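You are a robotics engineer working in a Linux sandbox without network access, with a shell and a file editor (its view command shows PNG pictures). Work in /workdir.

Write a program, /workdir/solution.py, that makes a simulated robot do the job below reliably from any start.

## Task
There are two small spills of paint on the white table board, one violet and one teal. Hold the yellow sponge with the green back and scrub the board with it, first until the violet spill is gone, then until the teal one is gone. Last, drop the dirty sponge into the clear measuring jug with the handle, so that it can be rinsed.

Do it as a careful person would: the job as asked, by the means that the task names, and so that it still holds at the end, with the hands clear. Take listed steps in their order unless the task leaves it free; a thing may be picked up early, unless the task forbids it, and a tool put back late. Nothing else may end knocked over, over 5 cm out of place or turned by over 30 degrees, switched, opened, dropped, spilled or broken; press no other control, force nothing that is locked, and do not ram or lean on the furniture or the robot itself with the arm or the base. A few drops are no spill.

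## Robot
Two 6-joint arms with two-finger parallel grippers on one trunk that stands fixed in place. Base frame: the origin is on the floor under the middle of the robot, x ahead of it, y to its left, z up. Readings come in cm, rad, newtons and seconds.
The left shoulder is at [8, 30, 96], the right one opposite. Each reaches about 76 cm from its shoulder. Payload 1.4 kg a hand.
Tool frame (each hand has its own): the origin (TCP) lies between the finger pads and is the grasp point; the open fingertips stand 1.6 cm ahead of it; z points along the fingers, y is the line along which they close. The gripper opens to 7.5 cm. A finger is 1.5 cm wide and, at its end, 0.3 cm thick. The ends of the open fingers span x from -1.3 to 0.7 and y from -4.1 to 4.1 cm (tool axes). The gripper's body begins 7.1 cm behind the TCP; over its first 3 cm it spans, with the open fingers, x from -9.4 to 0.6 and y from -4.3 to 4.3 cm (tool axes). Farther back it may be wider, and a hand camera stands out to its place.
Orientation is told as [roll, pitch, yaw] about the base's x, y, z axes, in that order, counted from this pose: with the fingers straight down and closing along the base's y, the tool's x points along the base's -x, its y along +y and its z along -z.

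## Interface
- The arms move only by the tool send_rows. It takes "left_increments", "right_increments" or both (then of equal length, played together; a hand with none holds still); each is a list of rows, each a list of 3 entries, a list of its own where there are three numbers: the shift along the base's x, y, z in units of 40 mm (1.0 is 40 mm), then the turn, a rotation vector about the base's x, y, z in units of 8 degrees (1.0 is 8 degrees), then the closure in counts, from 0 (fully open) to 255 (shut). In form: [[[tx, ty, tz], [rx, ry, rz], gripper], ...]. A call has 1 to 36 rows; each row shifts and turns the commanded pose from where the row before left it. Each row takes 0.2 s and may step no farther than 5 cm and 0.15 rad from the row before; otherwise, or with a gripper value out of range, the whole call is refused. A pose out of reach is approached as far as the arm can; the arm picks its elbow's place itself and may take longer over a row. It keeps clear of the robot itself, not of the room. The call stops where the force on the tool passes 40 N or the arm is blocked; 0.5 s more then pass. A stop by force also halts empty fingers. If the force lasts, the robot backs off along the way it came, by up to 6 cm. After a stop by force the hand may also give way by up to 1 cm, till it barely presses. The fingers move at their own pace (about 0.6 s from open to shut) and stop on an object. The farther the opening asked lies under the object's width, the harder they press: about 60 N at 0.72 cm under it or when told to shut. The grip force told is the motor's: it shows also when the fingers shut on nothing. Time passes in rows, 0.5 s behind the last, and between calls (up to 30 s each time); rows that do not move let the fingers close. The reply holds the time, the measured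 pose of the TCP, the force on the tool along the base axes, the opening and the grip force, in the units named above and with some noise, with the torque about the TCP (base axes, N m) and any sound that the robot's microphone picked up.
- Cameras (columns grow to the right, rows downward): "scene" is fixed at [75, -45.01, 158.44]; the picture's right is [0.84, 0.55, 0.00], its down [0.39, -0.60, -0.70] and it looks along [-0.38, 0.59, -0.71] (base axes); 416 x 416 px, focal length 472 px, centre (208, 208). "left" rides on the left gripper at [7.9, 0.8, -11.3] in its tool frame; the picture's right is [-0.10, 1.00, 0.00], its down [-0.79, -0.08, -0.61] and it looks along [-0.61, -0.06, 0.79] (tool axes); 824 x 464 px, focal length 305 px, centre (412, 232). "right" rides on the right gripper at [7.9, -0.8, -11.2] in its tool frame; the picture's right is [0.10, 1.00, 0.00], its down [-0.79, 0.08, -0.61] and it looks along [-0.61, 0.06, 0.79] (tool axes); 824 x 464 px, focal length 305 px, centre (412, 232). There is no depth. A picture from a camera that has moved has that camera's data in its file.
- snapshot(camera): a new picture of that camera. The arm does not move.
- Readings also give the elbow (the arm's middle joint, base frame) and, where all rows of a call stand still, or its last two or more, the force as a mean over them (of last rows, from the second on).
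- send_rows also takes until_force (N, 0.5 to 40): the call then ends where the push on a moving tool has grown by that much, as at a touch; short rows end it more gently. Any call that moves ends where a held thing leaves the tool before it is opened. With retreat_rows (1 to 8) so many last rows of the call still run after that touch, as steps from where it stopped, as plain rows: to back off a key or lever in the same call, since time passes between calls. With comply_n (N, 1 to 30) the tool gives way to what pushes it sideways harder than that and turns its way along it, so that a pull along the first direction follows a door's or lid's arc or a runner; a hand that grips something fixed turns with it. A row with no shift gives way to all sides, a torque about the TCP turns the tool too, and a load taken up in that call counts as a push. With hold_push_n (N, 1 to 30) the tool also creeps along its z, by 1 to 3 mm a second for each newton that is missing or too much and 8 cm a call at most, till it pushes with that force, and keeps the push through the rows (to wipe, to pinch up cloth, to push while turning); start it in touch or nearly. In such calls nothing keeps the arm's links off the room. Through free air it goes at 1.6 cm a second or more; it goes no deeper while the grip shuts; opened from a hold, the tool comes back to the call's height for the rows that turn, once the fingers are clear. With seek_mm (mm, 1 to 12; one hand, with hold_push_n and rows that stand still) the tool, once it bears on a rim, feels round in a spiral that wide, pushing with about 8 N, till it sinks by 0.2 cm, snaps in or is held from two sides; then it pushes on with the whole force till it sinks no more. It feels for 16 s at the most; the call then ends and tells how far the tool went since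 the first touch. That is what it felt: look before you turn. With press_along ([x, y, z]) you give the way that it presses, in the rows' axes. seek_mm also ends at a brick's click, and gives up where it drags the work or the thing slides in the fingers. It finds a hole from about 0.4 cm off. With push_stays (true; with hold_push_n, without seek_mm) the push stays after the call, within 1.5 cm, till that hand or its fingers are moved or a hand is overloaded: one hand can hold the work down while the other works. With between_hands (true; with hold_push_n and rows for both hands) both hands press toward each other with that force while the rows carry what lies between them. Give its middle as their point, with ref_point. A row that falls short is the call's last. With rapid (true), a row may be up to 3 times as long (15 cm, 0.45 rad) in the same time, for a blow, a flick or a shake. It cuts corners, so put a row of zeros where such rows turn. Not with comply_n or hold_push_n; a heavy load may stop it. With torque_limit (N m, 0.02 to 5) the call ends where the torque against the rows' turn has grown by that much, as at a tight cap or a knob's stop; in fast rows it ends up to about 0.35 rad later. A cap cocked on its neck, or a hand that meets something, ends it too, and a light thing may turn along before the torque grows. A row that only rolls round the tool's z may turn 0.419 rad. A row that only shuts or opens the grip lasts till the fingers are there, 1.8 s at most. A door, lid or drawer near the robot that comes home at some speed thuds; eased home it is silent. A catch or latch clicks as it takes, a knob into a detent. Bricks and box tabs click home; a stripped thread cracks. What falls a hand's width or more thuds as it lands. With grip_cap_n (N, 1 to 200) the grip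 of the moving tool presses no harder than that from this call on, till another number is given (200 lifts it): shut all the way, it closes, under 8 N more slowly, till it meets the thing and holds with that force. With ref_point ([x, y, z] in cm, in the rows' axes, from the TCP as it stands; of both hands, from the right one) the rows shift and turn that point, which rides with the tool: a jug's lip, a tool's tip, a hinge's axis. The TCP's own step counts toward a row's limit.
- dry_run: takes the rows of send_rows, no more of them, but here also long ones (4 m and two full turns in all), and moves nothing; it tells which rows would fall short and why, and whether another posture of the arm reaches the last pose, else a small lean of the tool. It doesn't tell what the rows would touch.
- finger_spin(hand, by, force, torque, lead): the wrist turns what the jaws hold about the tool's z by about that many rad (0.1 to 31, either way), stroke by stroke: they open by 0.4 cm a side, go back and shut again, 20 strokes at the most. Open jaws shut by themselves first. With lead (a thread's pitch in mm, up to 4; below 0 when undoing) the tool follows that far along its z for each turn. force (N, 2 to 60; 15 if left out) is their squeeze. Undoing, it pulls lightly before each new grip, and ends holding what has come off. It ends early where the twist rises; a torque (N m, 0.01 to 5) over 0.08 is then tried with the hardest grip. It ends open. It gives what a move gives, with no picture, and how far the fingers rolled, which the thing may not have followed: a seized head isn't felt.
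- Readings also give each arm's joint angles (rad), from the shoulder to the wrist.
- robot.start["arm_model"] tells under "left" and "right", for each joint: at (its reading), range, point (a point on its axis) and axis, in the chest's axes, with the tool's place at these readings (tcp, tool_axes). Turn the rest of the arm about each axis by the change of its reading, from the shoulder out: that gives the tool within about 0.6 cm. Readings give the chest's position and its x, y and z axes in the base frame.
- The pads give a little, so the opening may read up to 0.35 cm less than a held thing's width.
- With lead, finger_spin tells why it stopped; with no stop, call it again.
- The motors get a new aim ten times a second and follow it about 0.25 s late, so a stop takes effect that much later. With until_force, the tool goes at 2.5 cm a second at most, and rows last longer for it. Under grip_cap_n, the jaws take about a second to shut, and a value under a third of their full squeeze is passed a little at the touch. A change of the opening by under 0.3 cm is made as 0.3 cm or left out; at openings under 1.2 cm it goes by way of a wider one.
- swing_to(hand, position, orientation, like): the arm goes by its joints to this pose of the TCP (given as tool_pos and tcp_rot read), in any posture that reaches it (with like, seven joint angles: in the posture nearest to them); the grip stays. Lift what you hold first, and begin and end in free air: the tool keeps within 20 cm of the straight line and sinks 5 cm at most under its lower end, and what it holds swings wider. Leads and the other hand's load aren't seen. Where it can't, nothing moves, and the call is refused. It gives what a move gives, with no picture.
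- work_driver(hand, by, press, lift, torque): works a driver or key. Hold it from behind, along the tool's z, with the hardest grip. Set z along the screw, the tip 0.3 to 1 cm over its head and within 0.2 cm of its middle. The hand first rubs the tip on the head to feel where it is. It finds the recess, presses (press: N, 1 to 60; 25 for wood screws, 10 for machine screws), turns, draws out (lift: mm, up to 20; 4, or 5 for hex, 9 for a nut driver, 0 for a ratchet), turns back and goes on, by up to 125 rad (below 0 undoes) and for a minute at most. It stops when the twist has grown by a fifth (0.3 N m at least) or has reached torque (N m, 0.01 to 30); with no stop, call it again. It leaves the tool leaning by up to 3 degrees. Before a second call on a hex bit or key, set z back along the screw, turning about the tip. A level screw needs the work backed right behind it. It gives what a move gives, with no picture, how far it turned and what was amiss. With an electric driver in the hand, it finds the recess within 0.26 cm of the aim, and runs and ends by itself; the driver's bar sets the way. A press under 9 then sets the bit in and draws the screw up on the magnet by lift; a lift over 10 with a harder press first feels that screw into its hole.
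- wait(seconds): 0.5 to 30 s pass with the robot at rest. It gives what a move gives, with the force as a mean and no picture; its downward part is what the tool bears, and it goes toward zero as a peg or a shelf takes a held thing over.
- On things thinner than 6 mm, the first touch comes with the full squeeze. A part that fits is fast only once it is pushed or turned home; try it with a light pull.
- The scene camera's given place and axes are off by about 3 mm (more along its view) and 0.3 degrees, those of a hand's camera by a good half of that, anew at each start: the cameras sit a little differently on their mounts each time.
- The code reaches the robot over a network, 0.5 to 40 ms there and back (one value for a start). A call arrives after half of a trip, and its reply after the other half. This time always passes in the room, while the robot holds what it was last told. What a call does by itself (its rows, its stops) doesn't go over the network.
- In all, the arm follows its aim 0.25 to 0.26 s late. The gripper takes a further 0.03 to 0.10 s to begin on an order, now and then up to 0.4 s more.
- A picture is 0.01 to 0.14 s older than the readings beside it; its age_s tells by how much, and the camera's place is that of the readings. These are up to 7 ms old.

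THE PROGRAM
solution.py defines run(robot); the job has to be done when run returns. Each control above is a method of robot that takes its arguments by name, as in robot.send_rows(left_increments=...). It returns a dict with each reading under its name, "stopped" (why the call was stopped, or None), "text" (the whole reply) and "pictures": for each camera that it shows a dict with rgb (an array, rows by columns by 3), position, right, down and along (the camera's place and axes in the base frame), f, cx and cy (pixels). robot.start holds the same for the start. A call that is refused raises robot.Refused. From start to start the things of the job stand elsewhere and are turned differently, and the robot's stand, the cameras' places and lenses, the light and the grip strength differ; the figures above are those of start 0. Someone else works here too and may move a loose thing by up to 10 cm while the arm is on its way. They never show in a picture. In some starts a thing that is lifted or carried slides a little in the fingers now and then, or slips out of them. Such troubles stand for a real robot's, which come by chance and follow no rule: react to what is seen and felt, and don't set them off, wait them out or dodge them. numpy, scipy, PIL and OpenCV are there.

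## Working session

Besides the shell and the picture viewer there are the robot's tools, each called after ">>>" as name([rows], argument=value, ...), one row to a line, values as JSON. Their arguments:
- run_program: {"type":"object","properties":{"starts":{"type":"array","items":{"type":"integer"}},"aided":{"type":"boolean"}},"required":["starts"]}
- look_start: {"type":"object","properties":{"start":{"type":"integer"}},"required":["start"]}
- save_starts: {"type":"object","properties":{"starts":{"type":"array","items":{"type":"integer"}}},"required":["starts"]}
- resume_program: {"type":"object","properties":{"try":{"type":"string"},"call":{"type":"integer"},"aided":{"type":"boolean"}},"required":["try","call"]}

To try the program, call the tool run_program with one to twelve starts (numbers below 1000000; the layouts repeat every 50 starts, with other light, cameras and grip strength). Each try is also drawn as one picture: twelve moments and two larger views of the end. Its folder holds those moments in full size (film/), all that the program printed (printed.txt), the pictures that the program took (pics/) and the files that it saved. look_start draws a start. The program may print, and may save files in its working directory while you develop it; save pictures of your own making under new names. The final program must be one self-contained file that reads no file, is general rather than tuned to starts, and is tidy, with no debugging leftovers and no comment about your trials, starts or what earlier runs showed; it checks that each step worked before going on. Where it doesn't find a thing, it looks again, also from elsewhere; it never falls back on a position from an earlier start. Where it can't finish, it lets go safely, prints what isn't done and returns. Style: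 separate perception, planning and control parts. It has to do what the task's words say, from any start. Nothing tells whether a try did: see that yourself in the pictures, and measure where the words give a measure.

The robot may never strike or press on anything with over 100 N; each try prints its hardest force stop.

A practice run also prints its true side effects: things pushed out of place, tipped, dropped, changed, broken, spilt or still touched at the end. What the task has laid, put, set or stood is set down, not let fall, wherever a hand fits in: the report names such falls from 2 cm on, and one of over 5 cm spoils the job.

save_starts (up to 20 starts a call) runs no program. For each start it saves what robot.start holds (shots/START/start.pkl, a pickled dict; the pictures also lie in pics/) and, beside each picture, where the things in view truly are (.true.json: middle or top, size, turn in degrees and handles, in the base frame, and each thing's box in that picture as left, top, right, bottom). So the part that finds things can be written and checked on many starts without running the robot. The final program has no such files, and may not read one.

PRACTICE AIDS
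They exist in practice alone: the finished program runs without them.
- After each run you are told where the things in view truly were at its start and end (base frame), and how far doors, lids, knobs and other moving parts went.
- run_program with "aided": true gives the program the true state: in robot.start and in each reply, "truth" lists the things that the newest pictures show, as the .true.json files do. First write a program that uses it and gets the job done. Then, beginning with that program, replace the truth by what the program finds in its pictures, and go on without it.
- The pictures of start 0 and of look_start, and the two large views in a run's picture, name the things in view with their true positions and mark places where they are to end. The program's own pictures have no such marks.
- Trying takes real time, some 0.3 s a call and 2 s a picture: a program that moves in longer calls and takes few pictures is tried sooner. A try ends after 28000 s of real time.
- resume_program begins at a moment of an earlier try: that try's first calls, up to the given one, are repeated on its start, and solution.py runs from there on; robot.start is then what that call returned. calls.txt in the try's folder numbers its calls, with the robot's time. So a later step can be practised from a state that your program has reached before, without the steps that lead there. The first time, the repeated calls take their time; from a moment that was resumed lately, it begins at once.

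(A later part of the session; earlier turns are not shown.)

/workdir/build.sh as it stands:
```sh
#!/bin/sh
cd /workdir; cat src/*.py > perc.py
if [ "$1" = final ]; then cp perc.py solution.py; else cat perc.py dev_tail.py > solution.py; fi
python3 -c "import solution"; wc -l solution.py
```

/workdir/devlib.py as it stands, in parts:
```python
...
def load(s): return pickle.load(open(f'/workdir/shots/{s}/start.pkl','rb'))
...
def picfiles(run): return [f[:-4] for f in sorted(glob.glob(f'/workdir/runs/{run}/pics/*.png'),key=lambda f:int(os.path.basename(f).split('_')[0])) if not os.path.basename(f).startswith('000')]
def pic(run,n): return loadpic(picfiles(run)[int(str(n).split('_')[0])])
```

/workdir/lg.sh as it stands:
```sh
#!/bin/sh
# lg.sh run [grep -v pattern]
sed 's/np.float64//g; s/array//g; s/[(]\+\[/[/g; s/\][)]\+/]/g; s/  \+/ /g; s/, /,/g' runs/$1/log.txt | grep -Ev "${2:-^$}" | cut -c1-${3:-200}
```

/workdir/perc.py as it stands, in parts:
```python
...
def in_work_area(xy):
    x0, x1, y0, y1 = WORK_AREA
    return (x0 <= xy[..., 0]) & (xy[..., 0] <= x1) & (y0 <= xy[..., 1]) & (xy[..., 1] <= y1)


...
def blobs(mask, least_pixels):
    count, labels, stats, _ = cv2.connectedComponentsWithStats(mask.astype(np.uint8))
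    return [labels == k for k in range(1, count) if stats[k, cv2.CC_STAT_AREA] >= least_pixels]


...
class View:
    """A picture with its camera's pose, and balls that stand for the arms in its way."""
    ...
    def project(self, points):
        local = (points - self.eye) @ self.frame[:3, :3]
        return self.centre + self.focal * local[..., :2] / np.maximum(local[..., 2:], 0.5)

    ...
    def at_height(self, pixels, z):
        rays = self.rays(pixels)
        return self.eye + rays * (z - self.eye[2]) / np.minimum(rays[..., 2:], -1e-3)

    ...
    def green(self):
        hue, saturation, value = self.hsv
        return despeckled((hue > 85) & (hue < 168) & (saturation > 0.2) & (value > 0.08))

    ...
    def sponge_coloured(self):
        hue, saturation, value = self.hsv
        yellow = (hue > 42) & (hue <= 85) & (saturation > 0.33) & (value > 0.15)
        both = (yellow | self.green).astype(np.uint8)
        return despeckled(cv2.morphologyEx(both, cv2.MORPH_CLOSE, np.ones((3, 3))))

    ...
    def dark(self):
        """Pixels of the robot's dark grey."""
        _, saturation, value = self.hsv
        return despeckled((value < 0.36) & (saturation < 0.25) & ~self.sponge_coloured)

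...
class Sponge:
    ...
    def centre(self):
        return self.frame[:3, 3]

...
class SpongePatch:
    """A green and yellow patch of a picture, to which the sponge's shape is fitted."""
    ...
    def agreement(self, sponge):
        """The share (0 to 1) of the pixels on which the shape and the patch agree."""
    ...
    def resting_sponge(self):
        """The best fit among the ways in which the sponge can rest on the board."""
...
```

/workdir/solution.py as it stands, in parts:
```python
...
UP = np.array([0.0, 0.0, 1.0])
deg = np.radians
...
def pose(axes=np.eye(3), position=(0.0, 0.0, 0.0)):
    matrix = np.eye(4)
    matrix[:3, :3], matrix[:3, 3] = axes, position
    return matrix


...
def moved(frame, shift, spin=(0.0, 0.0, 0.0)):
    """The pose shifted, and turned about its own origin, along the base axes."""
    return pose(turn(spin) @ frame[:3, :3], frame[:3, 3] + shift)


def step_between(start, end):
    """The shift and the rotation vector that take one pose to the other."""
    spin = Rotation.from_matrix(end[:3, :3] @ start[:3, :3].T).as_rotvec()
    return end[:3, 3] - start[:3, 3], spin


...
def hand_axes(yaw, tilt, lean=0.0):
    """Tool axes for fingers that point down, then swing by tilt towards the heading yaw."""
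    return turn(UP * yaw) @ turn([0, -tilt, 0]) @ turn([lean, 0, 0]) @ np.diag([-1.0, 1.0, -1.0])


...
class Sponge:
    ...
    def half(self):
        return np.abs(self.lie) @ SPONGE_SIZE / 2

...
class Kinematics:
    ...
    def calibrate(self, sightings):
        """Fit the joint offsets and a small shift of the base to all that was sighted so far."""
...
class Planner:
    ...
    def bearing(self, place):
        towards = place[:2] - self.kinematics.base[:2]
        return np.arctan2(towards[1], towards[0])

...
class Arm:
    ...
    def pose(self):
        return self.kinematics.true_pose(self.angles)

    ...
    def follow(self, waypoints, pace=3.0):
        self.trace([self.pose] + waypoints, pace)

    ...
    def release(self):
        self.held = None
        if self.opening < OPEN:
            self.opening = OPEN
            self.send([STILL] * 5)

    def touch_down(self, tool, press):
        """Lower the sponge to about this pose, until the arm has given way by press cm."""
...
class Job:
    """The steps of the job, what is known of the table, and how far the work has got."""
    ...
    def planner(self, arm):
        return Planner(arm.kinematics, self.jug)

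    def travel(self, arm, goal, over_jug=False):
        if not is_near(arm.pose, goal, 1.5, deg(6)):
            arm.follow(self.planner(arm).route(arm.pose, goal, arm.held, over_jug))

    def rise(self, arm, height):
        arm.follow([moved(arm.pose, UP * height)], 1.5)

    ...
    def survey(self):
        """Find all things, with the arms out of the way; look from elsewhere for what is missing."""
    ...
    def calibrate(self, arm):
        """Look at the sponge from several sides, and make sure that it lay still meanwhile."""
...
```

>>> run_program(starts=[100,101,102,104,105,106,107,110,113,114,116,119], aided=true)

```text
start 100: the program ran to its end; ended at 212 s after 140 calls; force stops 0; side effects: none; picture: runs/009_start100/film.png
truly, at the start (base frame, cm): sponge middle [45.1, -10.6, 77.6]; measuring jug middle [54.5, 22.4, 83.2], turned 75.0 degrees; paper towel middle [72.3, 44.7, 76.0], its own corners [[52.6, 43.1, 76.1], [73.9, 25.0, 76.0], [92.0, 46.2, 76.0], [70.8, 64.3, 76.1]], 100% lying open; spirit level middle [73.9, -5.3, 78.6], turned -45.0 degrees; cream grip mat middle [33.8, 72.0, 76.2], turned -35.0 degrees; paint tray middle [30.0, 72.5, 81.1], turned to 0.0 degrees (shut 0.0, open 360.0); dial middle [82.0, 21.2, 80.8], turned to 0.0 degrees (shut 0.0, open 355.0); wet bloom painting middle [35.0, 74.1, 83.6], turned -70.0 degrees; timer middle [82.0, 21.2, 77.7], turned -45.0 degrees
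truly, at the end (base frame, cm): sponge middle [50.3, 11.7, 77.6]; measuring jug middle [54.5, 22.4, 83.2], turned 75.0 degrees; wet bloom painting middle [35.0, 74.1, 83.6], turned -70.0 degrees; paint tray middle [30.0, 72.5, 81.1], turned to 0.0 degrees (shut 0.0, open 360.0); cream grip mat middle [33.8, 72.0, 76.2], turned -35.0 degrees
truly, parts that move: paint tray turns from 0 (shut) to 360 (open) degrees: 0 at the start, 0 to 0 on the way, 0 at the end; dial turns from 0 (shut) to 355 (open) degrees: 0 at the start, 0 to 0 on the way, 0 at the end; blower switch slides from 0 (shut) to 14 (open) mm: 0 at the start, 0 to 0 on the way, 0 at the end; medium pump slides from 0 (shut) to 13 (open) mm: -0 at the start, -0 to -0 on the way, -0 at the end; gas knob of the torch turns from 0 (shut) to 90 (open) degrees: 0 at the start, 0 to 0 on the way, 0 at the end
Setback: the sponge is not properly in the hand
Setback: no hand can get at the sponge
Setback: no hand can get at the sponge
Setback: no hand can get at the sponge
Setback: no hand can get at the sponge
Setback: no hand can get at the sponge
Setback: no hand can get at the sponge
Setback: no hand can get at the sponge
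Setback: no hand can get at the sponge
Setback: no hand can get at the sponge
Setback: no hand can get at the sponge
Setback: no hand can get at the sponge
Not done: the sponge is not seen in the jug

start 101: the program ran to its end; ended at 447 s after 249 calls; force stops 0; side effects: none; picture: runs/009_start101/film.png
truly, at the start (base frame, cm): sponge middle [50.3, -13.9, 77.6]; measuring jug middle [58.0, 9.7, 83.2], turned -44.0 degrees; wet bloom painting middle [35.0, 60.0, 83.6], turned -70.0 degrees; paint tray middle [30.0, 58.4, 81.1], turned to 0.0 degrees (shut 0.0, open 360.0); cream grip mat middle [33.8, 57.9, 76.2], turned -35.0 degrees; paper towel middle [72.3, 30.5, 76.0], its own corners [[52.6, 29.0, 76.1], [73.9, 10.8, 76.0], [92.0, 32.1, 76.0], [70.8, 50.2, 76.1]], 100% lying open; spirit level middle [73.9, -19.4, 78.6], turned -45.0 degrees
truly, at the end (base frame, cm): sponge middle [56.6, 10.8, 81.1]; measuring jug middle [58.0, 9.7, 83.2], turned -44.0 degrees; wet bloom painting middle [35.0, 60.0, 83.6], turned -70.0 degrees; paint tray middle [30.0, 58.4, 81.1], turned to 0.0 degrees (shut 0.0, open 360.0); cream grip mat middle [33.8, 57.9, 76.2], turned -35.0 degrees
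truly, parts that move: paint tray turns from 0 (shut) to 360 (open) degrees: 0 at the start, 0 to 0 on the way, 0 at the end; dial turns from 0 (shut) to 355 (open) degrees: 0 at the start, 0 to 0 on the way, 0 at the end; gas knob of the torch turns from 0 (shut) to 90 (open) degrees: 0 at the start, 0 to 0 on the way, 0 at the end; igniter of the torch slides from 0 (shut) to 4 (open) mm: -0 at the start, -0 to -0 on the way, -0 at the end; spray cleaner trigger turns from 0 (shut) to 20 (open) degrees: -0 at the start, -0 to -0 on the way, -0 at the end
Both spills are gone and the sponge is in the jug.

start 102: the program ran to its end; ended at 239 s after 148 calls; force stops 0; side effects: none; picture: runs/009_start102/film.png
truly, at the start (base frame, cm): sponge middle [41.6, -5.7, 77.6]; measuring jug middle [51.4, 15.7, 83.2], turned 127.0 degrees; paper towel middle [68.8, 41.1, 76.0], its own corners [[49.1, 39.6, 76.1], [70.3, 21.4, 76.0], [88.4, 42.7, 76.0], [67.2, 60.8, 76.1]], 100% lying open; spirit level middle [70.4, -8.8, 78.6], turned -45.0 degrees; dial middle [78.5, 17.7, 80.8], turned to 0.0 degrees (shut 0.0, open 355.0); timer middle [78.5, 17.7, 77.7], turned -45.0 degrees; cream grip mat middle [30.3, 68.5, 76.2], turned -35.0 degrees; paint tray middle [26.5, 69.0, 81.1], turned to 0.0 degrees (shut 0.0, open 360.0)
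truly, at the end (base frame, cm): sponge middle [52.8, 15.0, 81.1]; measuring jug middle [51.4, 15.7, 83.2], turned 127.0 degrees; paint tray middle [26.5, 69.0, 81.1], turned to 0.0 degrees (shut 0.0, open 360.0); cream grip mat middle [30.3, 68.5, 76.2], turned -35.0 degrees
truly, parts that move: dial turns from 0 (shut) to 355 (open) degrees: 0 at the start, 0 to 0 on the way, 0 at the end; paint tray turns from 0 (shut) to 360 (open) degrees: 0 at the start, 0 to 0 on the way, 0 at the end; medium pump slides from 0 (shut) to 13 (open) mm: -0 at the start, -0 to -0 on the way, -0 at the end; gas knob of the torch turns from 0 (shut) to 90 (open) degrees: 0 at the start, 0 to 0 on the way, 0 at the end; igniter of the torch slides from 0 (shut) to 4 (open) mm: -0 at the start, -0 to -0 on the way, -0 at the end
Both spills are gone and the sponge is in the jug.

start 104: the program ran to its end; ended at 184 s after 121 calls; force stops 0; side effects: none; picture: runs/009_start104/film.png
truly, at the start (base frame, cm): sponge middle [47.6, -8.8, 77.6]; measuring jug middle [47.2, 12.9, 83.2], turned -118.0 degrees; paper towel middle [68.8, 34.0, 76.0], its own corners [[49.1, 32.5, 76.1], [70.3, 14.4, 76.0], [88.4, 35.6, 76.0], [67.2, 53.7, 76.1]], 100% lying open; wet bloom painting middle [31.5, 63.5, 83.6], turned -70.0 degrees; spirit level middle [70.4, -15.9, 78.6], turned -45.0 degrees; cream grip mat middle [30.3, 61.4, 76.2], turned -35.0 degrees; paint tray middle [26.5, 61.9, 81.1], turned to 0.0 degrees (shut 0.0, open 360.0); dial middle [78.5, 10.6, 80.8], turned to 0.0 degrees (shut 0.0, open 355.0); timer middle [78.5, 10.6, 77.7], turned -45.0 degrees
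truly, at the end (base frame, cm): sponge middle [48.2, 14.5, 80.8]; measuring jug middle [47.3, 12.9, 83.2], turned -119.0 degrees; wet bloom painting middle [31.5, 63.5, 83.6], turned -70.0 degrees; paint tray middle [26.5, 61.9, 81.1], turned to 0.0 degrees (shut 0.0, open 360.0); cream grip mat middle [30.3, 61.4, 76.2], turned -35.0 degrees
truly, parts that move: paint tray turns from 0 (shut) to 360 (open) degrees: 0 at the start, 0 to 0 on the way, 0 at the end; dial turns from 0 (shut) to 355 (open) degrees: 0 at the start, 0 to 0 on the way, 0 at the end; medium pump slides from 0 (shut) to 13 (open) mm: -0 at the start, -0 to -0 on the way, -0 at the end; gas knob of the torch turns from 0 (shut) to 90 (open) degrees: 0 at the start, 0 to 0 on the way, 0 at the end; igniter of the torch slides from 0 (shut) to 4 (open) mm: -0 at the start, -0 to -0 on the way, -0 at the end
Both spills are gone and the sponge is in the jug.

start 105: the program ran to its end; ended at 214 s after 141 calls; force stops 0; side effects: none; picture: runs/009_start105/film.png
truly, at the start (base frame, cm): sponge middle [52.5, -8.6, 77.6]; measuring jug middle [49.7, 18.5, 83.2], turned 67.0 degrees; paper towel middle [72.3, 37.6, 76.0], its own corners [[52.6, 36.0, 76.1], [73.9, 17.9, 76.0], [92.0, 39.1, 76.0], [70.8, 57.2, 76.1]], 100% lying open; paint tray middle [30.0, 65.5, 81.1], turned to 0.0 degrees (shut 0.0, open 360.0); cream grip mat middle [33.8, 65.0, 76.2], turned -35.0 degrees; wet bloom painting middle [35.0, 67.0, 83.6], turned -70.0 degrees; spirit level middle [73.9, -12.4, 78.6], turned -45.0 degrees
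truly, at the end (base frame, cm): sponge middle [48.2, 7.3, 77.6]; measuring jug middle [49.7, 18.5, 83.2], turned 67.0 degrees; wet bloom painting middle [35.0, 67.0, 83.6], turned -70.0 degrees; paint tray middle [30.0, 65.5, 81.1], turned to 0.0 degrees (shut 0.0, open 360.0); cream grip mat middle [33.8, 65.0, 76.2], turned -35.0 degrees
truly, parts that move: paint tray turns from 0 (shut) to 360 (open) degrees: 0 at the start, 0 to 0 on the way, 0 at the end; dial turns from 0 (shut) to 355 (open) degrees: 0 at the start, 0 to 0 on the way, 0 at the end
Setback: the sponge is not properly in the hand
Setback: no hand can get at the sponge
Setback: no hand can get at the sponge
Setback: no hand can get at the sponge
Setback: no hand can get at the sponge
Setback: no hand can get at the sponge
Setback: no hand can get at the sponge
Setback: no hand can get at the sponge
Setback: no hand can get at the sponge
Setback: no hand can get at the sponge
Setback: no hand can get at the sponge
Setback: no hand can get at the sponge
Not done: the sponge is not seen in the jug

start 106: the program ran to its end; ended at 207 s after 141 calls; force stops 0; side effects: none; picture: runs/009_start106/film.png
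truly, at the start (base frame, cm): sponge middle [49.4, -11.5, 77.6]; measuring jug middle [53.3, 13.1, 83.2], turned 38.0 degrees; paper towel middle [68.8, 34.0, 76.0], its own corners [[49.1, 32.5, 76.1], [70.3, 14.4, 76.0], [88.4, 35.6, 76.0], [67.2, 53.7, 76.1]], 100% lying open; cream grip mat middle [30.3, 61.4, 76.2], turned -35.0 degrees; spirit level middle [70.4, -15.9, 78.6], turned -45.0 degrees; paint tray middle [26.5, 61.9, 81.1], turned to 0.0 degrees (shut 0.0, open 360.0); dial middle [78.5, 10.6, 80.8], turned to 0.0 degrees (shut 0.0, open 355.0); timer middle [78.5, 10.6, 77.7], turned -45.0 degrees
truly, at the end (base frame, cm): sponge middle [51.6, 3.5, 77.6]; measuring jug middle [53.3, 13.1, 83.2], turned 38.0 degrees; wet bloom painting middle [31.5, 63.5, 83.6], turned -70.0 degrees; paint tray middle [26.5, 61.9, 81.1], turned to 0.0 degrees (shut 0.0, open 360.0); cream grip mat middle [30.3, 61.4, 76.2], turned -35.0 degrees
truly, parts that move: paint tray turns from 0 (shut) to 360 (open) degrees: 0 at the start, 0 to 0 on the way, 0 at the end; dial turns from 0 (shut) to 355 (open) degrees: 0 at the start, 0 to 0 on the way, 0 at the end; gas knob of the torch turns from 0 (shut) to 90 (open) degrees: 0 at the start, 0 to 0 on the way, 0 at the end; igniter of the torch slides from 0 (shut) to 4 (open) mm: -0 at the start, -0 to -0 on the way, -0 at the end
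Setback: the sponge is not properly in the hand
Setback: no hand can get at the sponge
Setback: no hand can get at the sponge
Setback: no hand can get at the sponge
Setback: no hand can get at the sponge
Setback: no hand can get at the sponge
Setback: no hand can get at the sponge
Setback: no hand can get at the sponge
Setback: no hand can get at the sponge
Setback: no hand can get at the sponge
Setback: no hand can get at the sponge
Setback: no hand can get at the sponge
Not done: the sponge is not seen in the jug

start 107: the program ran to its end; ended at 425 s after 279 calls; force stops 0; side effects: none; picture: runs/009_start107/film.png
truly, at the start (base frame, cm): sponge middle [49.7, -16.2, 77.6]; measuring jug middle [57.5, 14.7, 83.2], turned 38.0 degrees; paper towel middle [75.8, 41.1, 76.0], its own corners [[56.2, 39.6, 76.1], [77.4, 21.4, 76.0], [95.5, 42.7, 76.0], [74.3, 60.8, 76.1]], 100% lying open; paint tray middle [33.6, 69.0, 81.1], turned to 0.0 degrees (shut 0.0, open 360.0); cream grip mat middle [37.3, 68.5, 76.2], turned -35.0 degrees; spirit level middle [77.4, -8.8, 78.6], turned -45.0 degrees
truly, at the end (base frame, cm): sponge middle [54.3, 3.2, 77.6]; measuring jug middle [57.5, 14.7, 83.2], turned 38.0 degrees; paint tray middle [33.6, 69.0, 81.1], turned to 0.0 degrees (shut 0.0, open 360.0); wet bloom painting middle [38.5, 70.6, 83.6], turned -70.0 degrees; cream grip mat middle [37.3, 68.5, 76.2], turned -35.0 degrees
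truly, parts that move: paint tray turns from 0 (shut) to 360 (open) degrees: 0 at the start, 0 to 0 on the way, 0 at the end; dial turns from 0 (shut) to 355 (open) degrees: 0 at the start, 0 to 0 on the way, 0 at the end; medium pump slides from 0 (shut) to 13 (open) mm: -0 at the start, -0 to -0 on the way, -0 at the end
Setback: the sponge is not properly in the hand
Setback: cannot find the sponge
Setback: cannot find the sponge
Setback: no hand can get at the sponge
Setback: cannot find the sponge
Setback: cannot find the sponge
Setback: cannot find the sponge
Setback: cannot find the sponge
Setback: cannot find the sponge
Setback: cannot find the sponge
Setback: cannot find the sponge
Setback: cannot find the sponge
Not done: the sponge is not seen in the jug

start 110: the program ran to its end; ended at 218 s after 148 calls; force stops 0; side effects: none; picture: runs/009_start110/film.png
truly, at the start (base frame, cm): sponge middle [45.0, -10.1, 77.6]; measuring jug middle [57.0, 21.9, 83.2], turned 79.0 degrees; paper towel middle [72.3, 44.7, 76.0], its own corners [[52.6, 43.1, 76.1], [73.9, 25.0, 76.0], [92.0, 46.2, 76.0], [70.8, 64.3, 76.1]], 100% lying open; spirit level middle [73.9, -5.3, 78.6], turned -45.0 degrees; dial middle [82.0, 21.2, 80.8], turned to 0.0 degrees (shut 0.0, open 355.0); cream grip mat middle [33.8, 72.0, 76.2], turned -35.0 degrees; timer middle [82.0, 21.2, 77.7], turned -45.0 degrees
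truly, at the end (base frame, cm): sponge middle [56.9, 20.4, 81.1]; measuring jug middle [57.0, 21.9, 83.2], turned 79.0 degrees; paint tray middle [30.0, 72.5, 81.1], turned to 0.0 degrees (shut 0.0, open 360.0); cream grip mat middle [33.8, 72.0, 76.2], turned -35.0 degrees
truly, parts that move: dial turns from 0 (shut) to 355 (open) degrees: 0 at the start, 0 to 0 on the way, 0 at the end; paint tray turns from 0 (shut) to 360 (open) degrees: 0 at the start, 0 to 0 on the way, 0 at the end; blower switch slides from 0 (shut) to 14 (open) mm: 0 at the start, 0 to 0 on the way, 0 at the end; medium pump slides from 0 (shut) to 13 (open) mm: -0 at the start, -0 to -0 on the way, -0 at the end; gas knob of the torch turns from 0 (shut) to 90 (open) degrees: 0 at the start, 0 to 0 on the way, 0 at the end; igniter of the torch slides from 0 (shut) to 4 (open) mm: -0 at the start, -0 to -0 on the way, -0 at the end; spray cleaner trigger turns from 0 (shut) to 20 (open) degrees: -0 at the start, -0 to -0 on the way, -0 at the end
Setback: the sponge is not properly in the hand
Both spills are gone and the sponge is in the jug.

start 113: the program ran to its end; ended at 218 s after 147 calls; force stops 0; side effects: none; picture: runs/009_start113/film.png
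truly, at the start (base frame, cm): sponge middle [45.6, -8.6, 77.6]; measuring jug middle [50.3, 20.4, 83.2], turned -136.0 degrees; paper towel middle [68.8, 41.1, 76.0], its own corners [[49.1, 39.6, 76.1], [70.3, 21.4, 76.0], [88.4, 42.7, 76.0], [67.2, 60.8, 76.1]], 100% lying open; spirit level middle [70.4, -8.8, 78.6], turned -45.0 degrees; cream grip mat middle [30.3, 68.5, 76.2], turned -35.0 degrees; dial middle [78.5, 17.7, 80.8], turned to 0.0 degrees (shut 0.0, open 355.0); timer middle [78.5, 17.7, 77.7], turned -45.0 degrees
truly, at the end (base frame, cm): sponge middle [52.4, 21.5, 81.1]; measuring jug middle [50.3, 20.4, 83.2], turned -136.0 degrees; paint tray middle [26.5, 69.0, 81.1], turned to 0.0 degrees (shut 0.0, open 360.0); cream grip mat middle [30.3, 68.5, 76.2], turned -35.0 degrees
truly, parts that move: dial turns from 0 (shut) to 355 (open) degrees: 0 at the start, 0 to 0 on the way, 0 at the end; paint tray turns from 0 (shut) to 360 (open) degrees: 0 at the start, 0 to 0 on the way, 0 at the end; gas knob of the torch turns from 0 (shut) to 90 (open) degrees: 0 at the start, 0 to 0 on the way, 0 at the end; igniter of the torch slides from 0 (shut) to 4 (open) mm: -0 at the start, -0 to -0 on the way, -0 at the end; spray cleaner trigger turns from 0 (shut) to 20 (open) degrees: -0 at the start, -0 to -0 on the way, -0 at the end
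Setback: the sponge is not properly in the hand
Both spills are gone and the sponge is in the jug.

start 114: the program ran to its end; ended at 216 s after 147 calls; force stops 0; side effects: none; picture: runs/009_start114/film.png
truly, at the start (base frame, cm): sponge middle [47.7, -3.7, 77.6]; measuring jug middle [60.9, 16.0, 83.2], turned 149.0 degrees; paper towel middle [68.8, 41.1, 76.0], its own corners [[49.1, 39.6, 76.1], [70.3, 21.4, 76.0], [88.4, 42.7, 76.0], [67.2, 60.8, 76.1]], 100% lying open; spirit level middle [70.4, -8.8, 78.6], turned -45.0 degrees; dial middle [78.5, 17.7, 80.8], turned to 0.0 degrees (shut 0.0, open 355.0); cream grip mat middle [30.3, 68.5, 76.2], turned -35.0 degrees; timer middle [78.5, 17.7, 77.7], turned -45.0 degrees
truly, at the end (base frame, cm): sponge middle [62.4, 15.6, 81.0]; measuring jug middle [60.9, 16.0, 83.2], turned 149.0 degrees; paint tray middle [26.5, 69.0, 81.1], turned to 0.0 degrees (shut 0.0, open 360.0); cream grip mat middle [30.3, 68.5, 76.2], turned -35.0 degrees
truly, parts that move: dial turns from 0 (shut) to 355 (open) degrees: 0 at the start, 0 to 0 on the way, 0 at the end; paint tray turns from 0 (shut) to 360 (open) degrees: 0 at the start, 0 to 0 on the way, 0 at the end; medium pump slides from 0 (shut) to 13 (open) mm: -0 at the start, -0 to -0 on the way, -0 at the end; gas knob of the torch turns from 0 (shut) to 90 (open) degrees: 0 at the start, 0 to 0 on the way, 0 at the end; igniter of the torch slides from 0 (shut) to 4 (open) mm: -0 at the start, -0 to -0 on the way, -0 at the end; spray cleaner trigger turns from 0 (shut) to 20 (open) degrees: -0 at the start, -0 to -0 on the way, -0 at the end
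Setback: the sponge is not properly in the hand
Both spills are gone and the sponge is in the jug.

start 116: the program ran to its end; ended at 227 s after 157 calls; force stops 0; side effects: none; picture: runs/009_start116/film.png
truly, at the start (base frame, cm): sponge middle [51.1, -2.8, 77.6]; measuring jug middle [49.5, 17.5, 83.2], turned -45.0 degrees; paper towel middle [68.8, 41.1, 76.0], its own corners [[49.1, 39.6, 76.1], [70.3, 21.4, 76.0], [88.4, 42.7, 76.0], [67.2, 60.8, 76.1]], 100% lying open; spirit level middle [70.4, -8.8, 78.6], turned -45.0 degrees; dial middle [78.5, 17.7, 80.8], turned to 0.0 degrees (shut 0.0, open 355.0); cream grip mat middle [30.3, 68.5, 76.2], turned -35.0 degrees; timer middle [78.5, 17.7, 77.7], turned -45.0 degrees; wet bloom painting middle [31.5, 70.6, 83.6], turned -70.0 degrees; paint tray middle [26.5, 69.0, 81.1], turned to 0.0 degrees (shut 0.0, open 360.0)
truly, at the end (base frame, cm): sponge middle [48.6, 18.9, 81.1]; measuring jug middle [49.5, 17.5, 83.2], turned -45.0 degrees; wet bloom painting middle [31.5, 70.6, 83.6], turned -70.0 degrees; paint tray middle [26.5, 69.0, 81.1], turned to 0.0 degrees (shut 0.0, open 360.0); cream grip mat middle [30.3, 68.5, 76.2], turned -35.0 degrees
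truly, parts that move: dial turns from 0 (shut) to 355 (open) degrees: 0 at the start, 0 to 0 on the way, 0 at the end; paint tray turns from 0 (shut) to 360 (open) degrees: 0 at the start, 0 to 0 on the way, 0 at the end; medium pump slides from 0 (shut) to 13 (open) mm: -0 at the start, -0 to -0 on the way, -0 at the end; gas knob of the torch turns from 0 (shut) to 90 (open) degrees: 0 at the start, 0 to 0 on the way, 0 at the end; igniter of the torch slides from 0 (shut) to 4 (open) mm: -0 at the start, -0 to -0 on the way, -0 at the end
Setback: the sponge is not properly in the hand
Both spills are gone and the sponge is in the jug.

start 119: the program ran to its end; ended at 209 s after 140 calls; force stops 0; side effects: none; picture: runs/009_start119/film.png
truly, at the start (base frame, cm): sponge middle [46.5, -11.7, 77.6]; measuring jug middle [62.9, 16.0, 83.2], turned -40.0 degrees; paper towel middle [72.3, 37.6, 76.0], its own corners [[52.6, 36.0, 76.1], [73.9, 17.9, 76.0], [92.0, 39.1, 76.0], [70.8, 57.2, 76.1]], 100% lying open; paint tray middle [30.0, 65.5, 81.1], turned to 0.0 degrees (shut 0.0, open 360.0); cream grip mat middle [33.8, 65.0, 76.2], turned -35.0 degrees; wet bloom painting middle [35.0, 67.0, 83.6], turned -70.0 degrees; spirit level middle [73.9, -12.4, 78.6], turned -45.0 degrees
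truly, at the end (base frame, cm): sponge middle [61.6, 17.2, 81.1]; measuring jug middle [62.9, 16.0, 83.2], turned -40.0 degrees; wet bloom painting middle [35.0, 67.0, 83.6], turned -70.0 degrees; paint tray middle [30.0, 65.5, 81.1], turned to 0.0 degrees (shut 0.0, open 360.0); cream grip mat middle [33.8, 65.0, 76.2], turned -35.0 degrees
truly, parts that move: paint tray turns from 0 (shut) to 360 (open) degrees: 0 at the start, 0 to 0 on the way, 0 at the end; dial turns from 0 (shut) to 355 (open) degrees: 0 at the start, 0 to 0 on the way, 0 at the end; medium pump slides from 0 (shut) to 13 (open) mm: -0 at the start, -0 to -0 on the way, -0 at the end; gas knob of the torch turns from 0 (shut) to 90 (open) degrees: 0 at the start, 0 to 0 on the way, 0 at the end; igniter of the torch slides from 0 (shut) to 4 (open) mm: -0 at the start, -0 to -0 on the way, -0 at the end; spray cleaner trigger turns from 0 (shut) to 20 (open) degrees: -0 at the start, -0 to -0 on the way, -0 at the end
Setback: the sponge is not properly in the hand
Both spills are gone and the sponge is in the jug.
```

```bash
cd /workdir; for s in 100 101 102 104 105 106 107 110 113 114 116 119; do echo -n "$s: "; grep -h "FAULT" runs/009_start$s/log.txt | tr '\n' ';' ; echo " rubs $(grep -c spiral runs/009_start$s/log.txt) stops $(grep -c STOP runs/009_start$s/log.txt)"; done; for s in 100 105 106 107; do ./lg.sh 009_start$s 'calib|track none|hold|down|spiral' 200 | grep -A4 'not properly' | tail -3; done; python3 - <<'E'
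from devlib import *
ims=[]
for s in (100,105,106,107):
    f=picfiles(f'009_start{s}'); r=[cv2.imread(p+'.png') for p in f[-3:]]
    ims.append(np.hstack([cv2.resize(i,None,fx=330/i.shape[0],fy=330/i.shape[0],interpolation=cv2.INTER_AREA) for i in r]))
cv2.imwrite('tmp/m.png',np.vstack(ims))
E
```

```text
100: 169.0 102 FAULT fall_high;169.0 102 FAULT fired fall_high 9 17; rubs 2 stops 0
101:  52.2  43 FAULT slide; 64.7  58 FAULT fired slide 18 36; rubs 8 stops 5
102: 217.0 125 FAULT jug; rubs 3 stops 1
104: 162.4  98 FAULT jug; rubs 2 stops 0
105: 171.7 103 FAULT fall_high;171.7 103 FAULT fired fall_high 9 17; rubs 2 stops 0
106: 167.1 104 FAULT fall_high;167.1 104 FAULT fired fall_high 9 17; rubs 2 stops 1
107: 174.6 110 FAULT fall_high;174.6 110 FAULT fired fall_high 7 14; rubs 2 stops 1
110: 111.4  75 FAULT fall_teal;111.4  75 FAULT fired fall_teal 4 9; rubs 2 stops 2
113: 116.4  77 FAULT fall_teal;116.4  77 FAULT fired fall_teal 4 9; rubs 2 stops 0
114: 113.8  77 FAULT fall_teal;113.8  77 FAULT fired fall_teal 4 9; rubs 2 stops 1
116: 122.4  83 FAULT fall_teal;122.4  83 FAULT fired fall_teal 4 9; rubs 2 stops 2
119: 110.8  73 FAULT fall_teal;110.8  73 FAULT fired fall_teal 4 9; rubs 2 stops 0
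```

View /workdir/tmp/m.png

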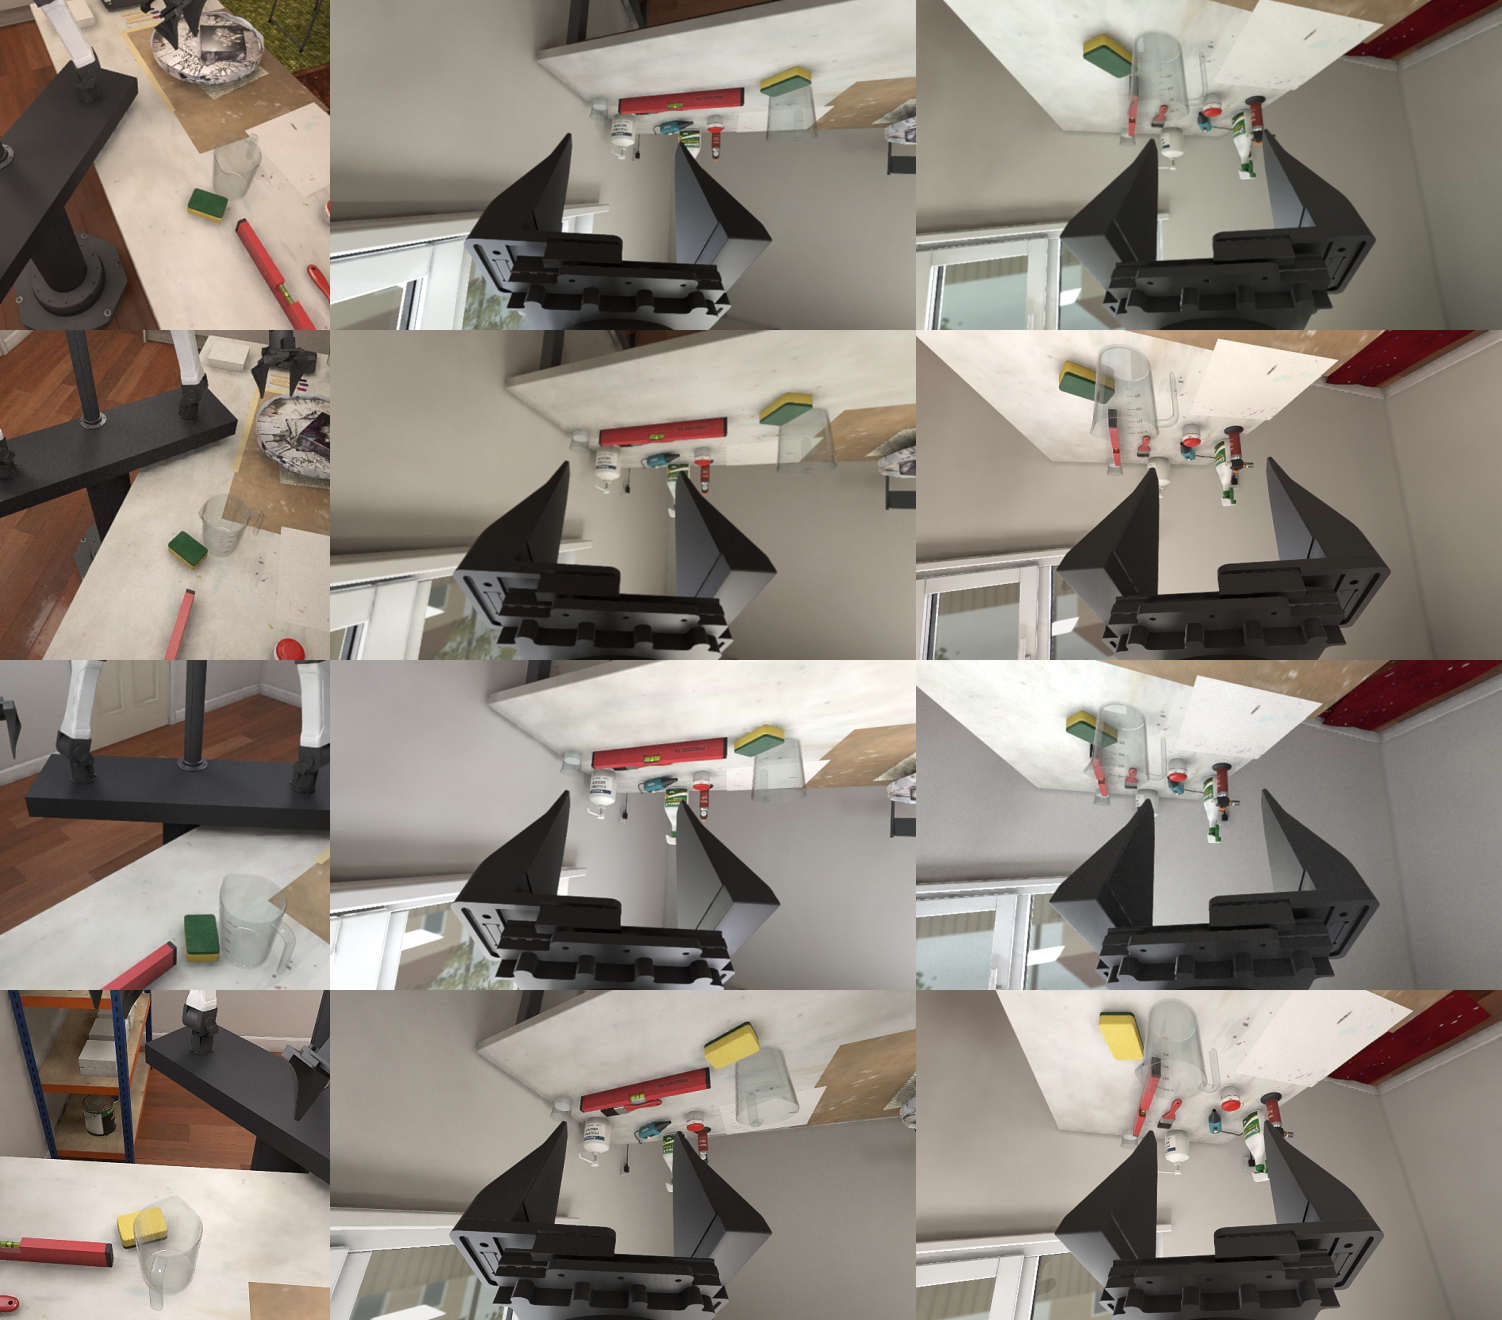

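```bash
cd /workdir && cat devlib.py; cat > t1.py <<'E'
import perc as P, sys
from devlib import *
run='009_start107'
V=pickle.load(open(f'runs/{run}/dev.pkl','rb'))['views']
seen=set()
for n,f,b in V[::-1]:
    if n in seen: continue
    seen.add(n)
    if len(seen)>9: break
    v=P.View(pic(run,n),f,b); out=[]
    for m in P.blobs(v.sponge_coloured,60):
        p=P.SpongePatch(v,m); place=v.at_height(p.middle,78)
        if P.in_work_area(place) and np.linalg.norm(place[:2]-[54,3])<8:
            s=p.resting_sponge(); out.append((int(m.sum()),round(p.green.sum()/m.sum(),3),round(p.agreement(s),2),s.centre.round(1),s.lie[2].round()))
    print(n,out)
v=[P.View(pic(run,n),f,b) for n,f,b in V if n.endswith('scene')][-1]
c=v.project(np.array([54.3,3.2,77.6])).astype(int); sl=np.s_[c[1]-45:c[1]+45,c[0]-55:c[0]+55]
a=v.rgb[sl][:,:,::-1]; m=np.dstack([v.dark[sl],v.green[sl],v.sponge_coloured[sl]&~v.green[sl]]).astype(np.uint8)*255
cv2.imwrite('tmp/m.png',cv2.resize(np.hstack([a,m]),None,fx=5,fy=5,interpolation=cv2.INTER_NEAREST))
E
python3 t1.py;  ./lg.sh 009_start101 'calib|track none| jug |grasp|survey|spiral|down' 150 | cut -c1-150 | sed 's/est-true.*//'
```

```text
import json,pickle,numpy as np,cv2
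def load(s): return pickle.load(open(f'/workdir/shots/{s}/start.pkl','rb'))
def truth(s):
    th={}
    for c in ['scene','left','right']:
        for t in json.load(open(f'/workdir/shots/{s}/pics/000_{c}.true.json'))['things']:
            th.setdefault(t['name'],t)
    return th
def proj(p,P):
    d=np.asarray(P,float)-p['position']
    z=d@p['along']
    return np.stack([p['cx']+p['f']*(d@p['right'])/z,p['cy']+p['f']*(d@p['down'])/z],-1)
def back(p,uv,z):
    uv=np.asarray(uv,float)
    r=p['along']+((uv[...,0:1]-p['cx'])*p['right']+(uv[...,1:2]-p['cy'])*p['down'])/p['f']
    return p['position']+r*((z-p['position'][2])/r[...,2:3])
def jug_axis(t):
    a=np.radians(t['yaw']); return np.array(t['centre'][:2])-1.45*np.array([np.cos(a),np.sin(a)]),a
def ortho(p,z=76.0,x0=20,x1=90,y0=-45,y1=45,res=0.2):
    X,Y=np.meshgrid(np.arange(x1,x0,-res),np.arange(y1,y0,-res),indexing='ij')
    uv=proj(p,np.stack([X,Y,np.full_like(X,z)],-1)).astype(np.float32)
    return cv2.remap(p['rgb'],uv[...,0]-.5,uv[...,1]-.5,cv2.INTER_LINEAR),X,Y
def loadpic(path):
    p=json.load(open(path+'.json'))
    p={k:(np.array(v) if isinstance(v,list) else v) for k,v in p.items()}
    p['rgb']=cv2.imread(path+'.png')[:,:,::-1].copy()
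    return p
import glob,os
def picfiles(run): return [f[:-4] for f in sorted(glob.glob(f'/workdir/runs/{run}/pics/*.png'),key=lambda f:int(os.path.basename(f).split('_')[0])) if not os.path.basename(f).startswith('000')]
def pic(run,n): return loadpic(picfiles(run)[int(str(n).split('_')[0])])
136_left [(3067, np.float64(0.0), np.float64(0.88), array([53.9,  3.3, 77.6]), array([ 0.,  0., -1.]))]
135_right [(2899, np.float64(0.004), np.float64(0.87), array([54.2,  3.8, 77.6]), array([ 0.,  0., -1.]))]
134_scene [(1945, np.float64(0.0), np.float64(0.78), array([54.3,  3.7, 77.6]), array([ 0.,  0., -1.]))]
133_left [(1363, np.float64(0.0), np.float64(0.7), array([52.6,  3.9, 77.6]), array([ 0.,  0., -1.])), (93, np.float64(0.0), np.float64(0.06), array([63.6,  1.4, 77.6]), array([ 0.,  0., -1.]))]
132_right [(1508, np.float64(0.0), np.float64(0.81), array([54. ,  3.6, 77.6]), array([ 0.,  0., -1.]))]
131_scene [(1943, np.float64(0.0), np.float64(0.79), array([54.3,  3.7, 77.6]), array([ 0.,  0., -1.]))]
130_left [(1637, np.float64(0.0), np.float64(0.8), array([53.6,  3.9, 77.6]), array([ 0.,  0., -1.]))]
129_right [(1694, np.float64(0.005), np.float64(0.83), array([54.1,  3.7, 77.6]), array([ 0.,  0., -1.]))]
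128_scene [(1944, np.float64(0.0), np.float64(0.78), array([54.3,  3.7, 77.6]), array([ 0.,  0., -1.]))]
 44.4 34 closed in err in tool [-0.05 -0.05 0.07] seen-plan [-0.24 -0.04 0.23] seen-true [-0.41 0.48 0.23]
 44.4 35 STOP stopped in row 2 (right hand): the held thing left the tool; the commanded pose is now the
 49.2 38 hold 3.18 9.4 held [0.2 0. 1.43] seen [0.14 0.27 1.93] pitch 15 ag 0.87 17_right 
 52.2 41 hold 3.18 8.9 held [0.2 0. 1.43] seen [0.15 0.22 1.89] pitch 15 ag 0.87 18_right 
 52.2 43 FAULT slide
 55.0 45 hold 3.18 9.3 held [0.2 0. 1.43] seen [0.13 0.24 1.88] pitch 14 ag 0.87 21_right 
 64.7 58 FAULT fired slide 18 36
106.5 68 hold 3.28 11.4 held [0.31 0. 0.49] seen [ 0.31 -0.03 1.04] pitch 22 ag 0.89 24_right 
106.5 70 remains violet [[38.34,-1.57],(0.66))] insight 1.00 ['18_right','19_scene','24_right','25_scene']
109.8 72 hold 3.28 10.6 held [0.31 0. 0.49] seen [0.29 0.02 1.03] pitch 22 ag 0.89 27_right 
142.7 89 STOP stopped in row 8 (right hand): the held thing left the tool; the commanded pose is now the
145.2 89 SETBACK in rub the right arm stopped in row 8 (right hand): the held thing left the tool; the commanded pose is now the measured one
147.2 91 hold 3.28 10.7 held [0.31 0. 0.49] seen [0.39 0.06 1.33] pitch 26 ag 0.86 30_right 
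148.6 93 hold 3.28 10.7 held [0.31 0. 0.49] seen [ 0.25 -0.11 0.82] pitch 20 ag 0.90 31_right 
181.2 109 STOP stopped in row 9 (right hand): the held thing left the tool; the commanded pose is now the
183.7 109 SETBACK in rub the right arm stopped in row 9 (right hand): the held thing left the tool; the commanded pose is now the measured one
185.7 111 hold 3.28 10.4 held [0.31 0. 0.49] seen [0.25 0.07 1.04] pitch 21 ag 0.88 34_right 
187.1 113 hold 3.28 11.5 held [0.31 0. 0.49] seen [ 0.24 -0.11 0.83] pitch 20 ag 0.89 35_right 
219.7 129 STOP stopped in row 27 (right hand): the held thing left the tool; the commanded pose is now th
225.9 129 SETBACK in rub the right arm stopped in row 27 (right hand): the held thing left the tool; the commanded pose is now the measured one
227.8 131 hold 3.28 10.9 held [0.31 0. 0.49] seen [0.38 0.02 1.35] pitch 26 ag 0.87 38_right 
229.4 133 hold 3.28 11.1 held [0.31 0. 0.49] seen [ 0.24 -0.09 0.89] pitch 20 ag 0.90 39_right 
279.3 153 hold 3.28 10.7 held [0.31 0. 0.49] seen [0.29 0.02 1.11] pitch 23 ag 0.89 42_right 
279.3 155 remains violet [[42.32,-7.18],(0.27))] insight 1.00 ['18_right','19_scene','42_right','43_scene']
282.0 157 hold 3.28 10.4 held [0.31 0. 0.49] seen [0.28 0. 1.1 ] pitch 22 ag 0.89 45_right 
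315.0 174 STOP stopped in row 8 (right hand): the held thing left the tool; the commanded pose is now the
317.4 174 SETBACK in rub the right arm stopped in row 8 (right hand): the held thing left the tool; the commanded pose is now the measured one
319.3 176 hold 3.28 11.1 held [0.31 0. 0.49] seen [ 0.23 -0.09 0.94] pitch 20 ag 0.89 48_right 
320.7 178 hold 3.28 11.0 held [0.31 0. 0.49] seen [0.29 0.08 1.22] pitch 23 ag 0.88 49_right 
370.1 198 hold 3.28 10.8 held [0.31 0. 0.49] seen [ 0.28 -0.07 1.05] pitch 22 ag 0.89 52_right 
370.1 200 remains violet [] insight 1.00 ['18_right','19_scene','52_right','53_scene']
374.0 203 hold 3.28 10.5 held [0.31 0. 0.49] seen [ 0.23 -0.07 0.93] pitch 20 ag 0.89 55_right 
376.5 207 hold 3.28 10.8 held [0.31 0. 0.49] seen [ 0.25 -0.1 0.94] pitch 21 ag 0.89 58_right 
426.5 228 hold 3.28 10.3 held [0.31 0. 0.49] seen [0.33 0.07 1.32] pitch 25 ag 0.88 61_right 
426.5 230 remains teal [] insight 1.00 ['55_right','56_scene','61_right','62_scene']
430.8 232 hold 3.28 10.6 held [0.31 0. 0.49] seen [ 0.35 -0.1 1.28] pitch 26 ag 0.88 64_right 
433.6 236 hold 3.28 11.3 held [0.31 0. 0.49] seen [ 0.34 -0.08 1.21] pitch 25 ag 0.89 67_right 
438.7 243 release right [56.85 11.74 93.65] [-152. 90. -169.]
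447.0 249 injug True [('72_scene',[2.7],('73_right',[1.6,1.8,4.8],('74_left',[0.1]] true [56.6 10.8 81.1]
```

View /workdir/tmp/m.png

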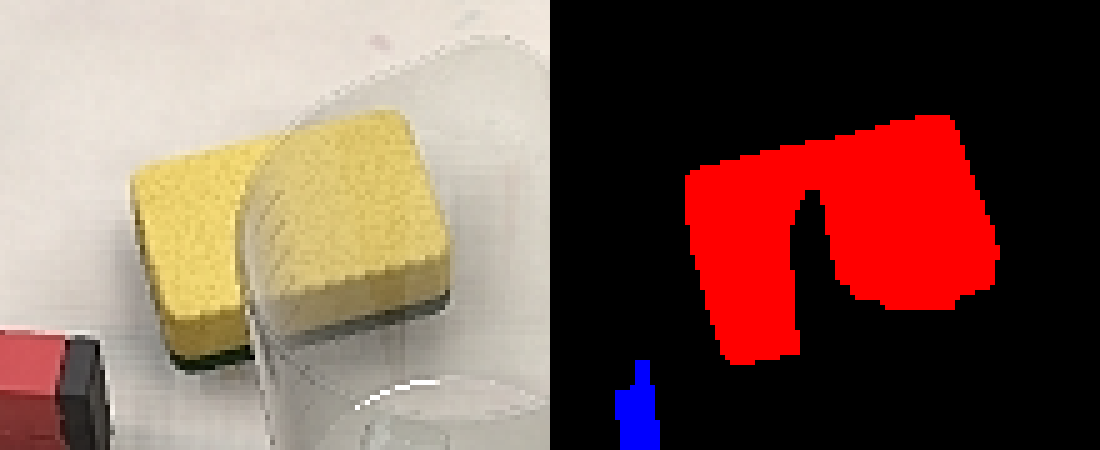

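```bash
cd /workdir && ./build.sh && cat >> solution.py <<'E'

def _exp(self):
    for arm in self.rig.arms: self.rise(arm, 14.0)
    self.survey(); arm = self.rig.arms[0]; self.calibrate(arm)
    for tilt, press, way in ((25, 1.0, (5, -3)), (25, 2.0, (-5, 3)), (45, 1.5, (3, 4)), (10, 0.6, (-3, -4))):
        s = self.sponge; axes = hand_axes(self.planner(arm).bearing(s.centre), deg(tilt))
        tool = pose(axes, s.centre + UP * s.half[2] - axes @ [-0.6, 0, 1.6])
        arm.opening = 3.0
        self.travel(arm, moved(tool, UP * 6))
        try:
            arm.touch_down(tool, press); p0 = arm.pose[:3, 3]
            arm.follow([moved(arm.pose, [*way, 0])], 0.6); p1 = arm.pose[:3, 3]
        except Setback as e: print('SB', e); p0 = p1 = arm.pose[:3, 3]
        f = self.rig.readings['right_force']
        self.rise(arm, 8); arm.release(); self.survey()
        print(tilt, press, way, 'z', (p0 - tool[:3, 3]).round(1), 'hand', (p1 - p0).round(1), 'sponge', (self.sponge.centre - s.centre).round(1), 'turn', np.degrees(step_between(s.frame, self.sponge.frame)[1][2]).round(), f)
Job.do = _exp
E
```

```text
1399 solution.py
```

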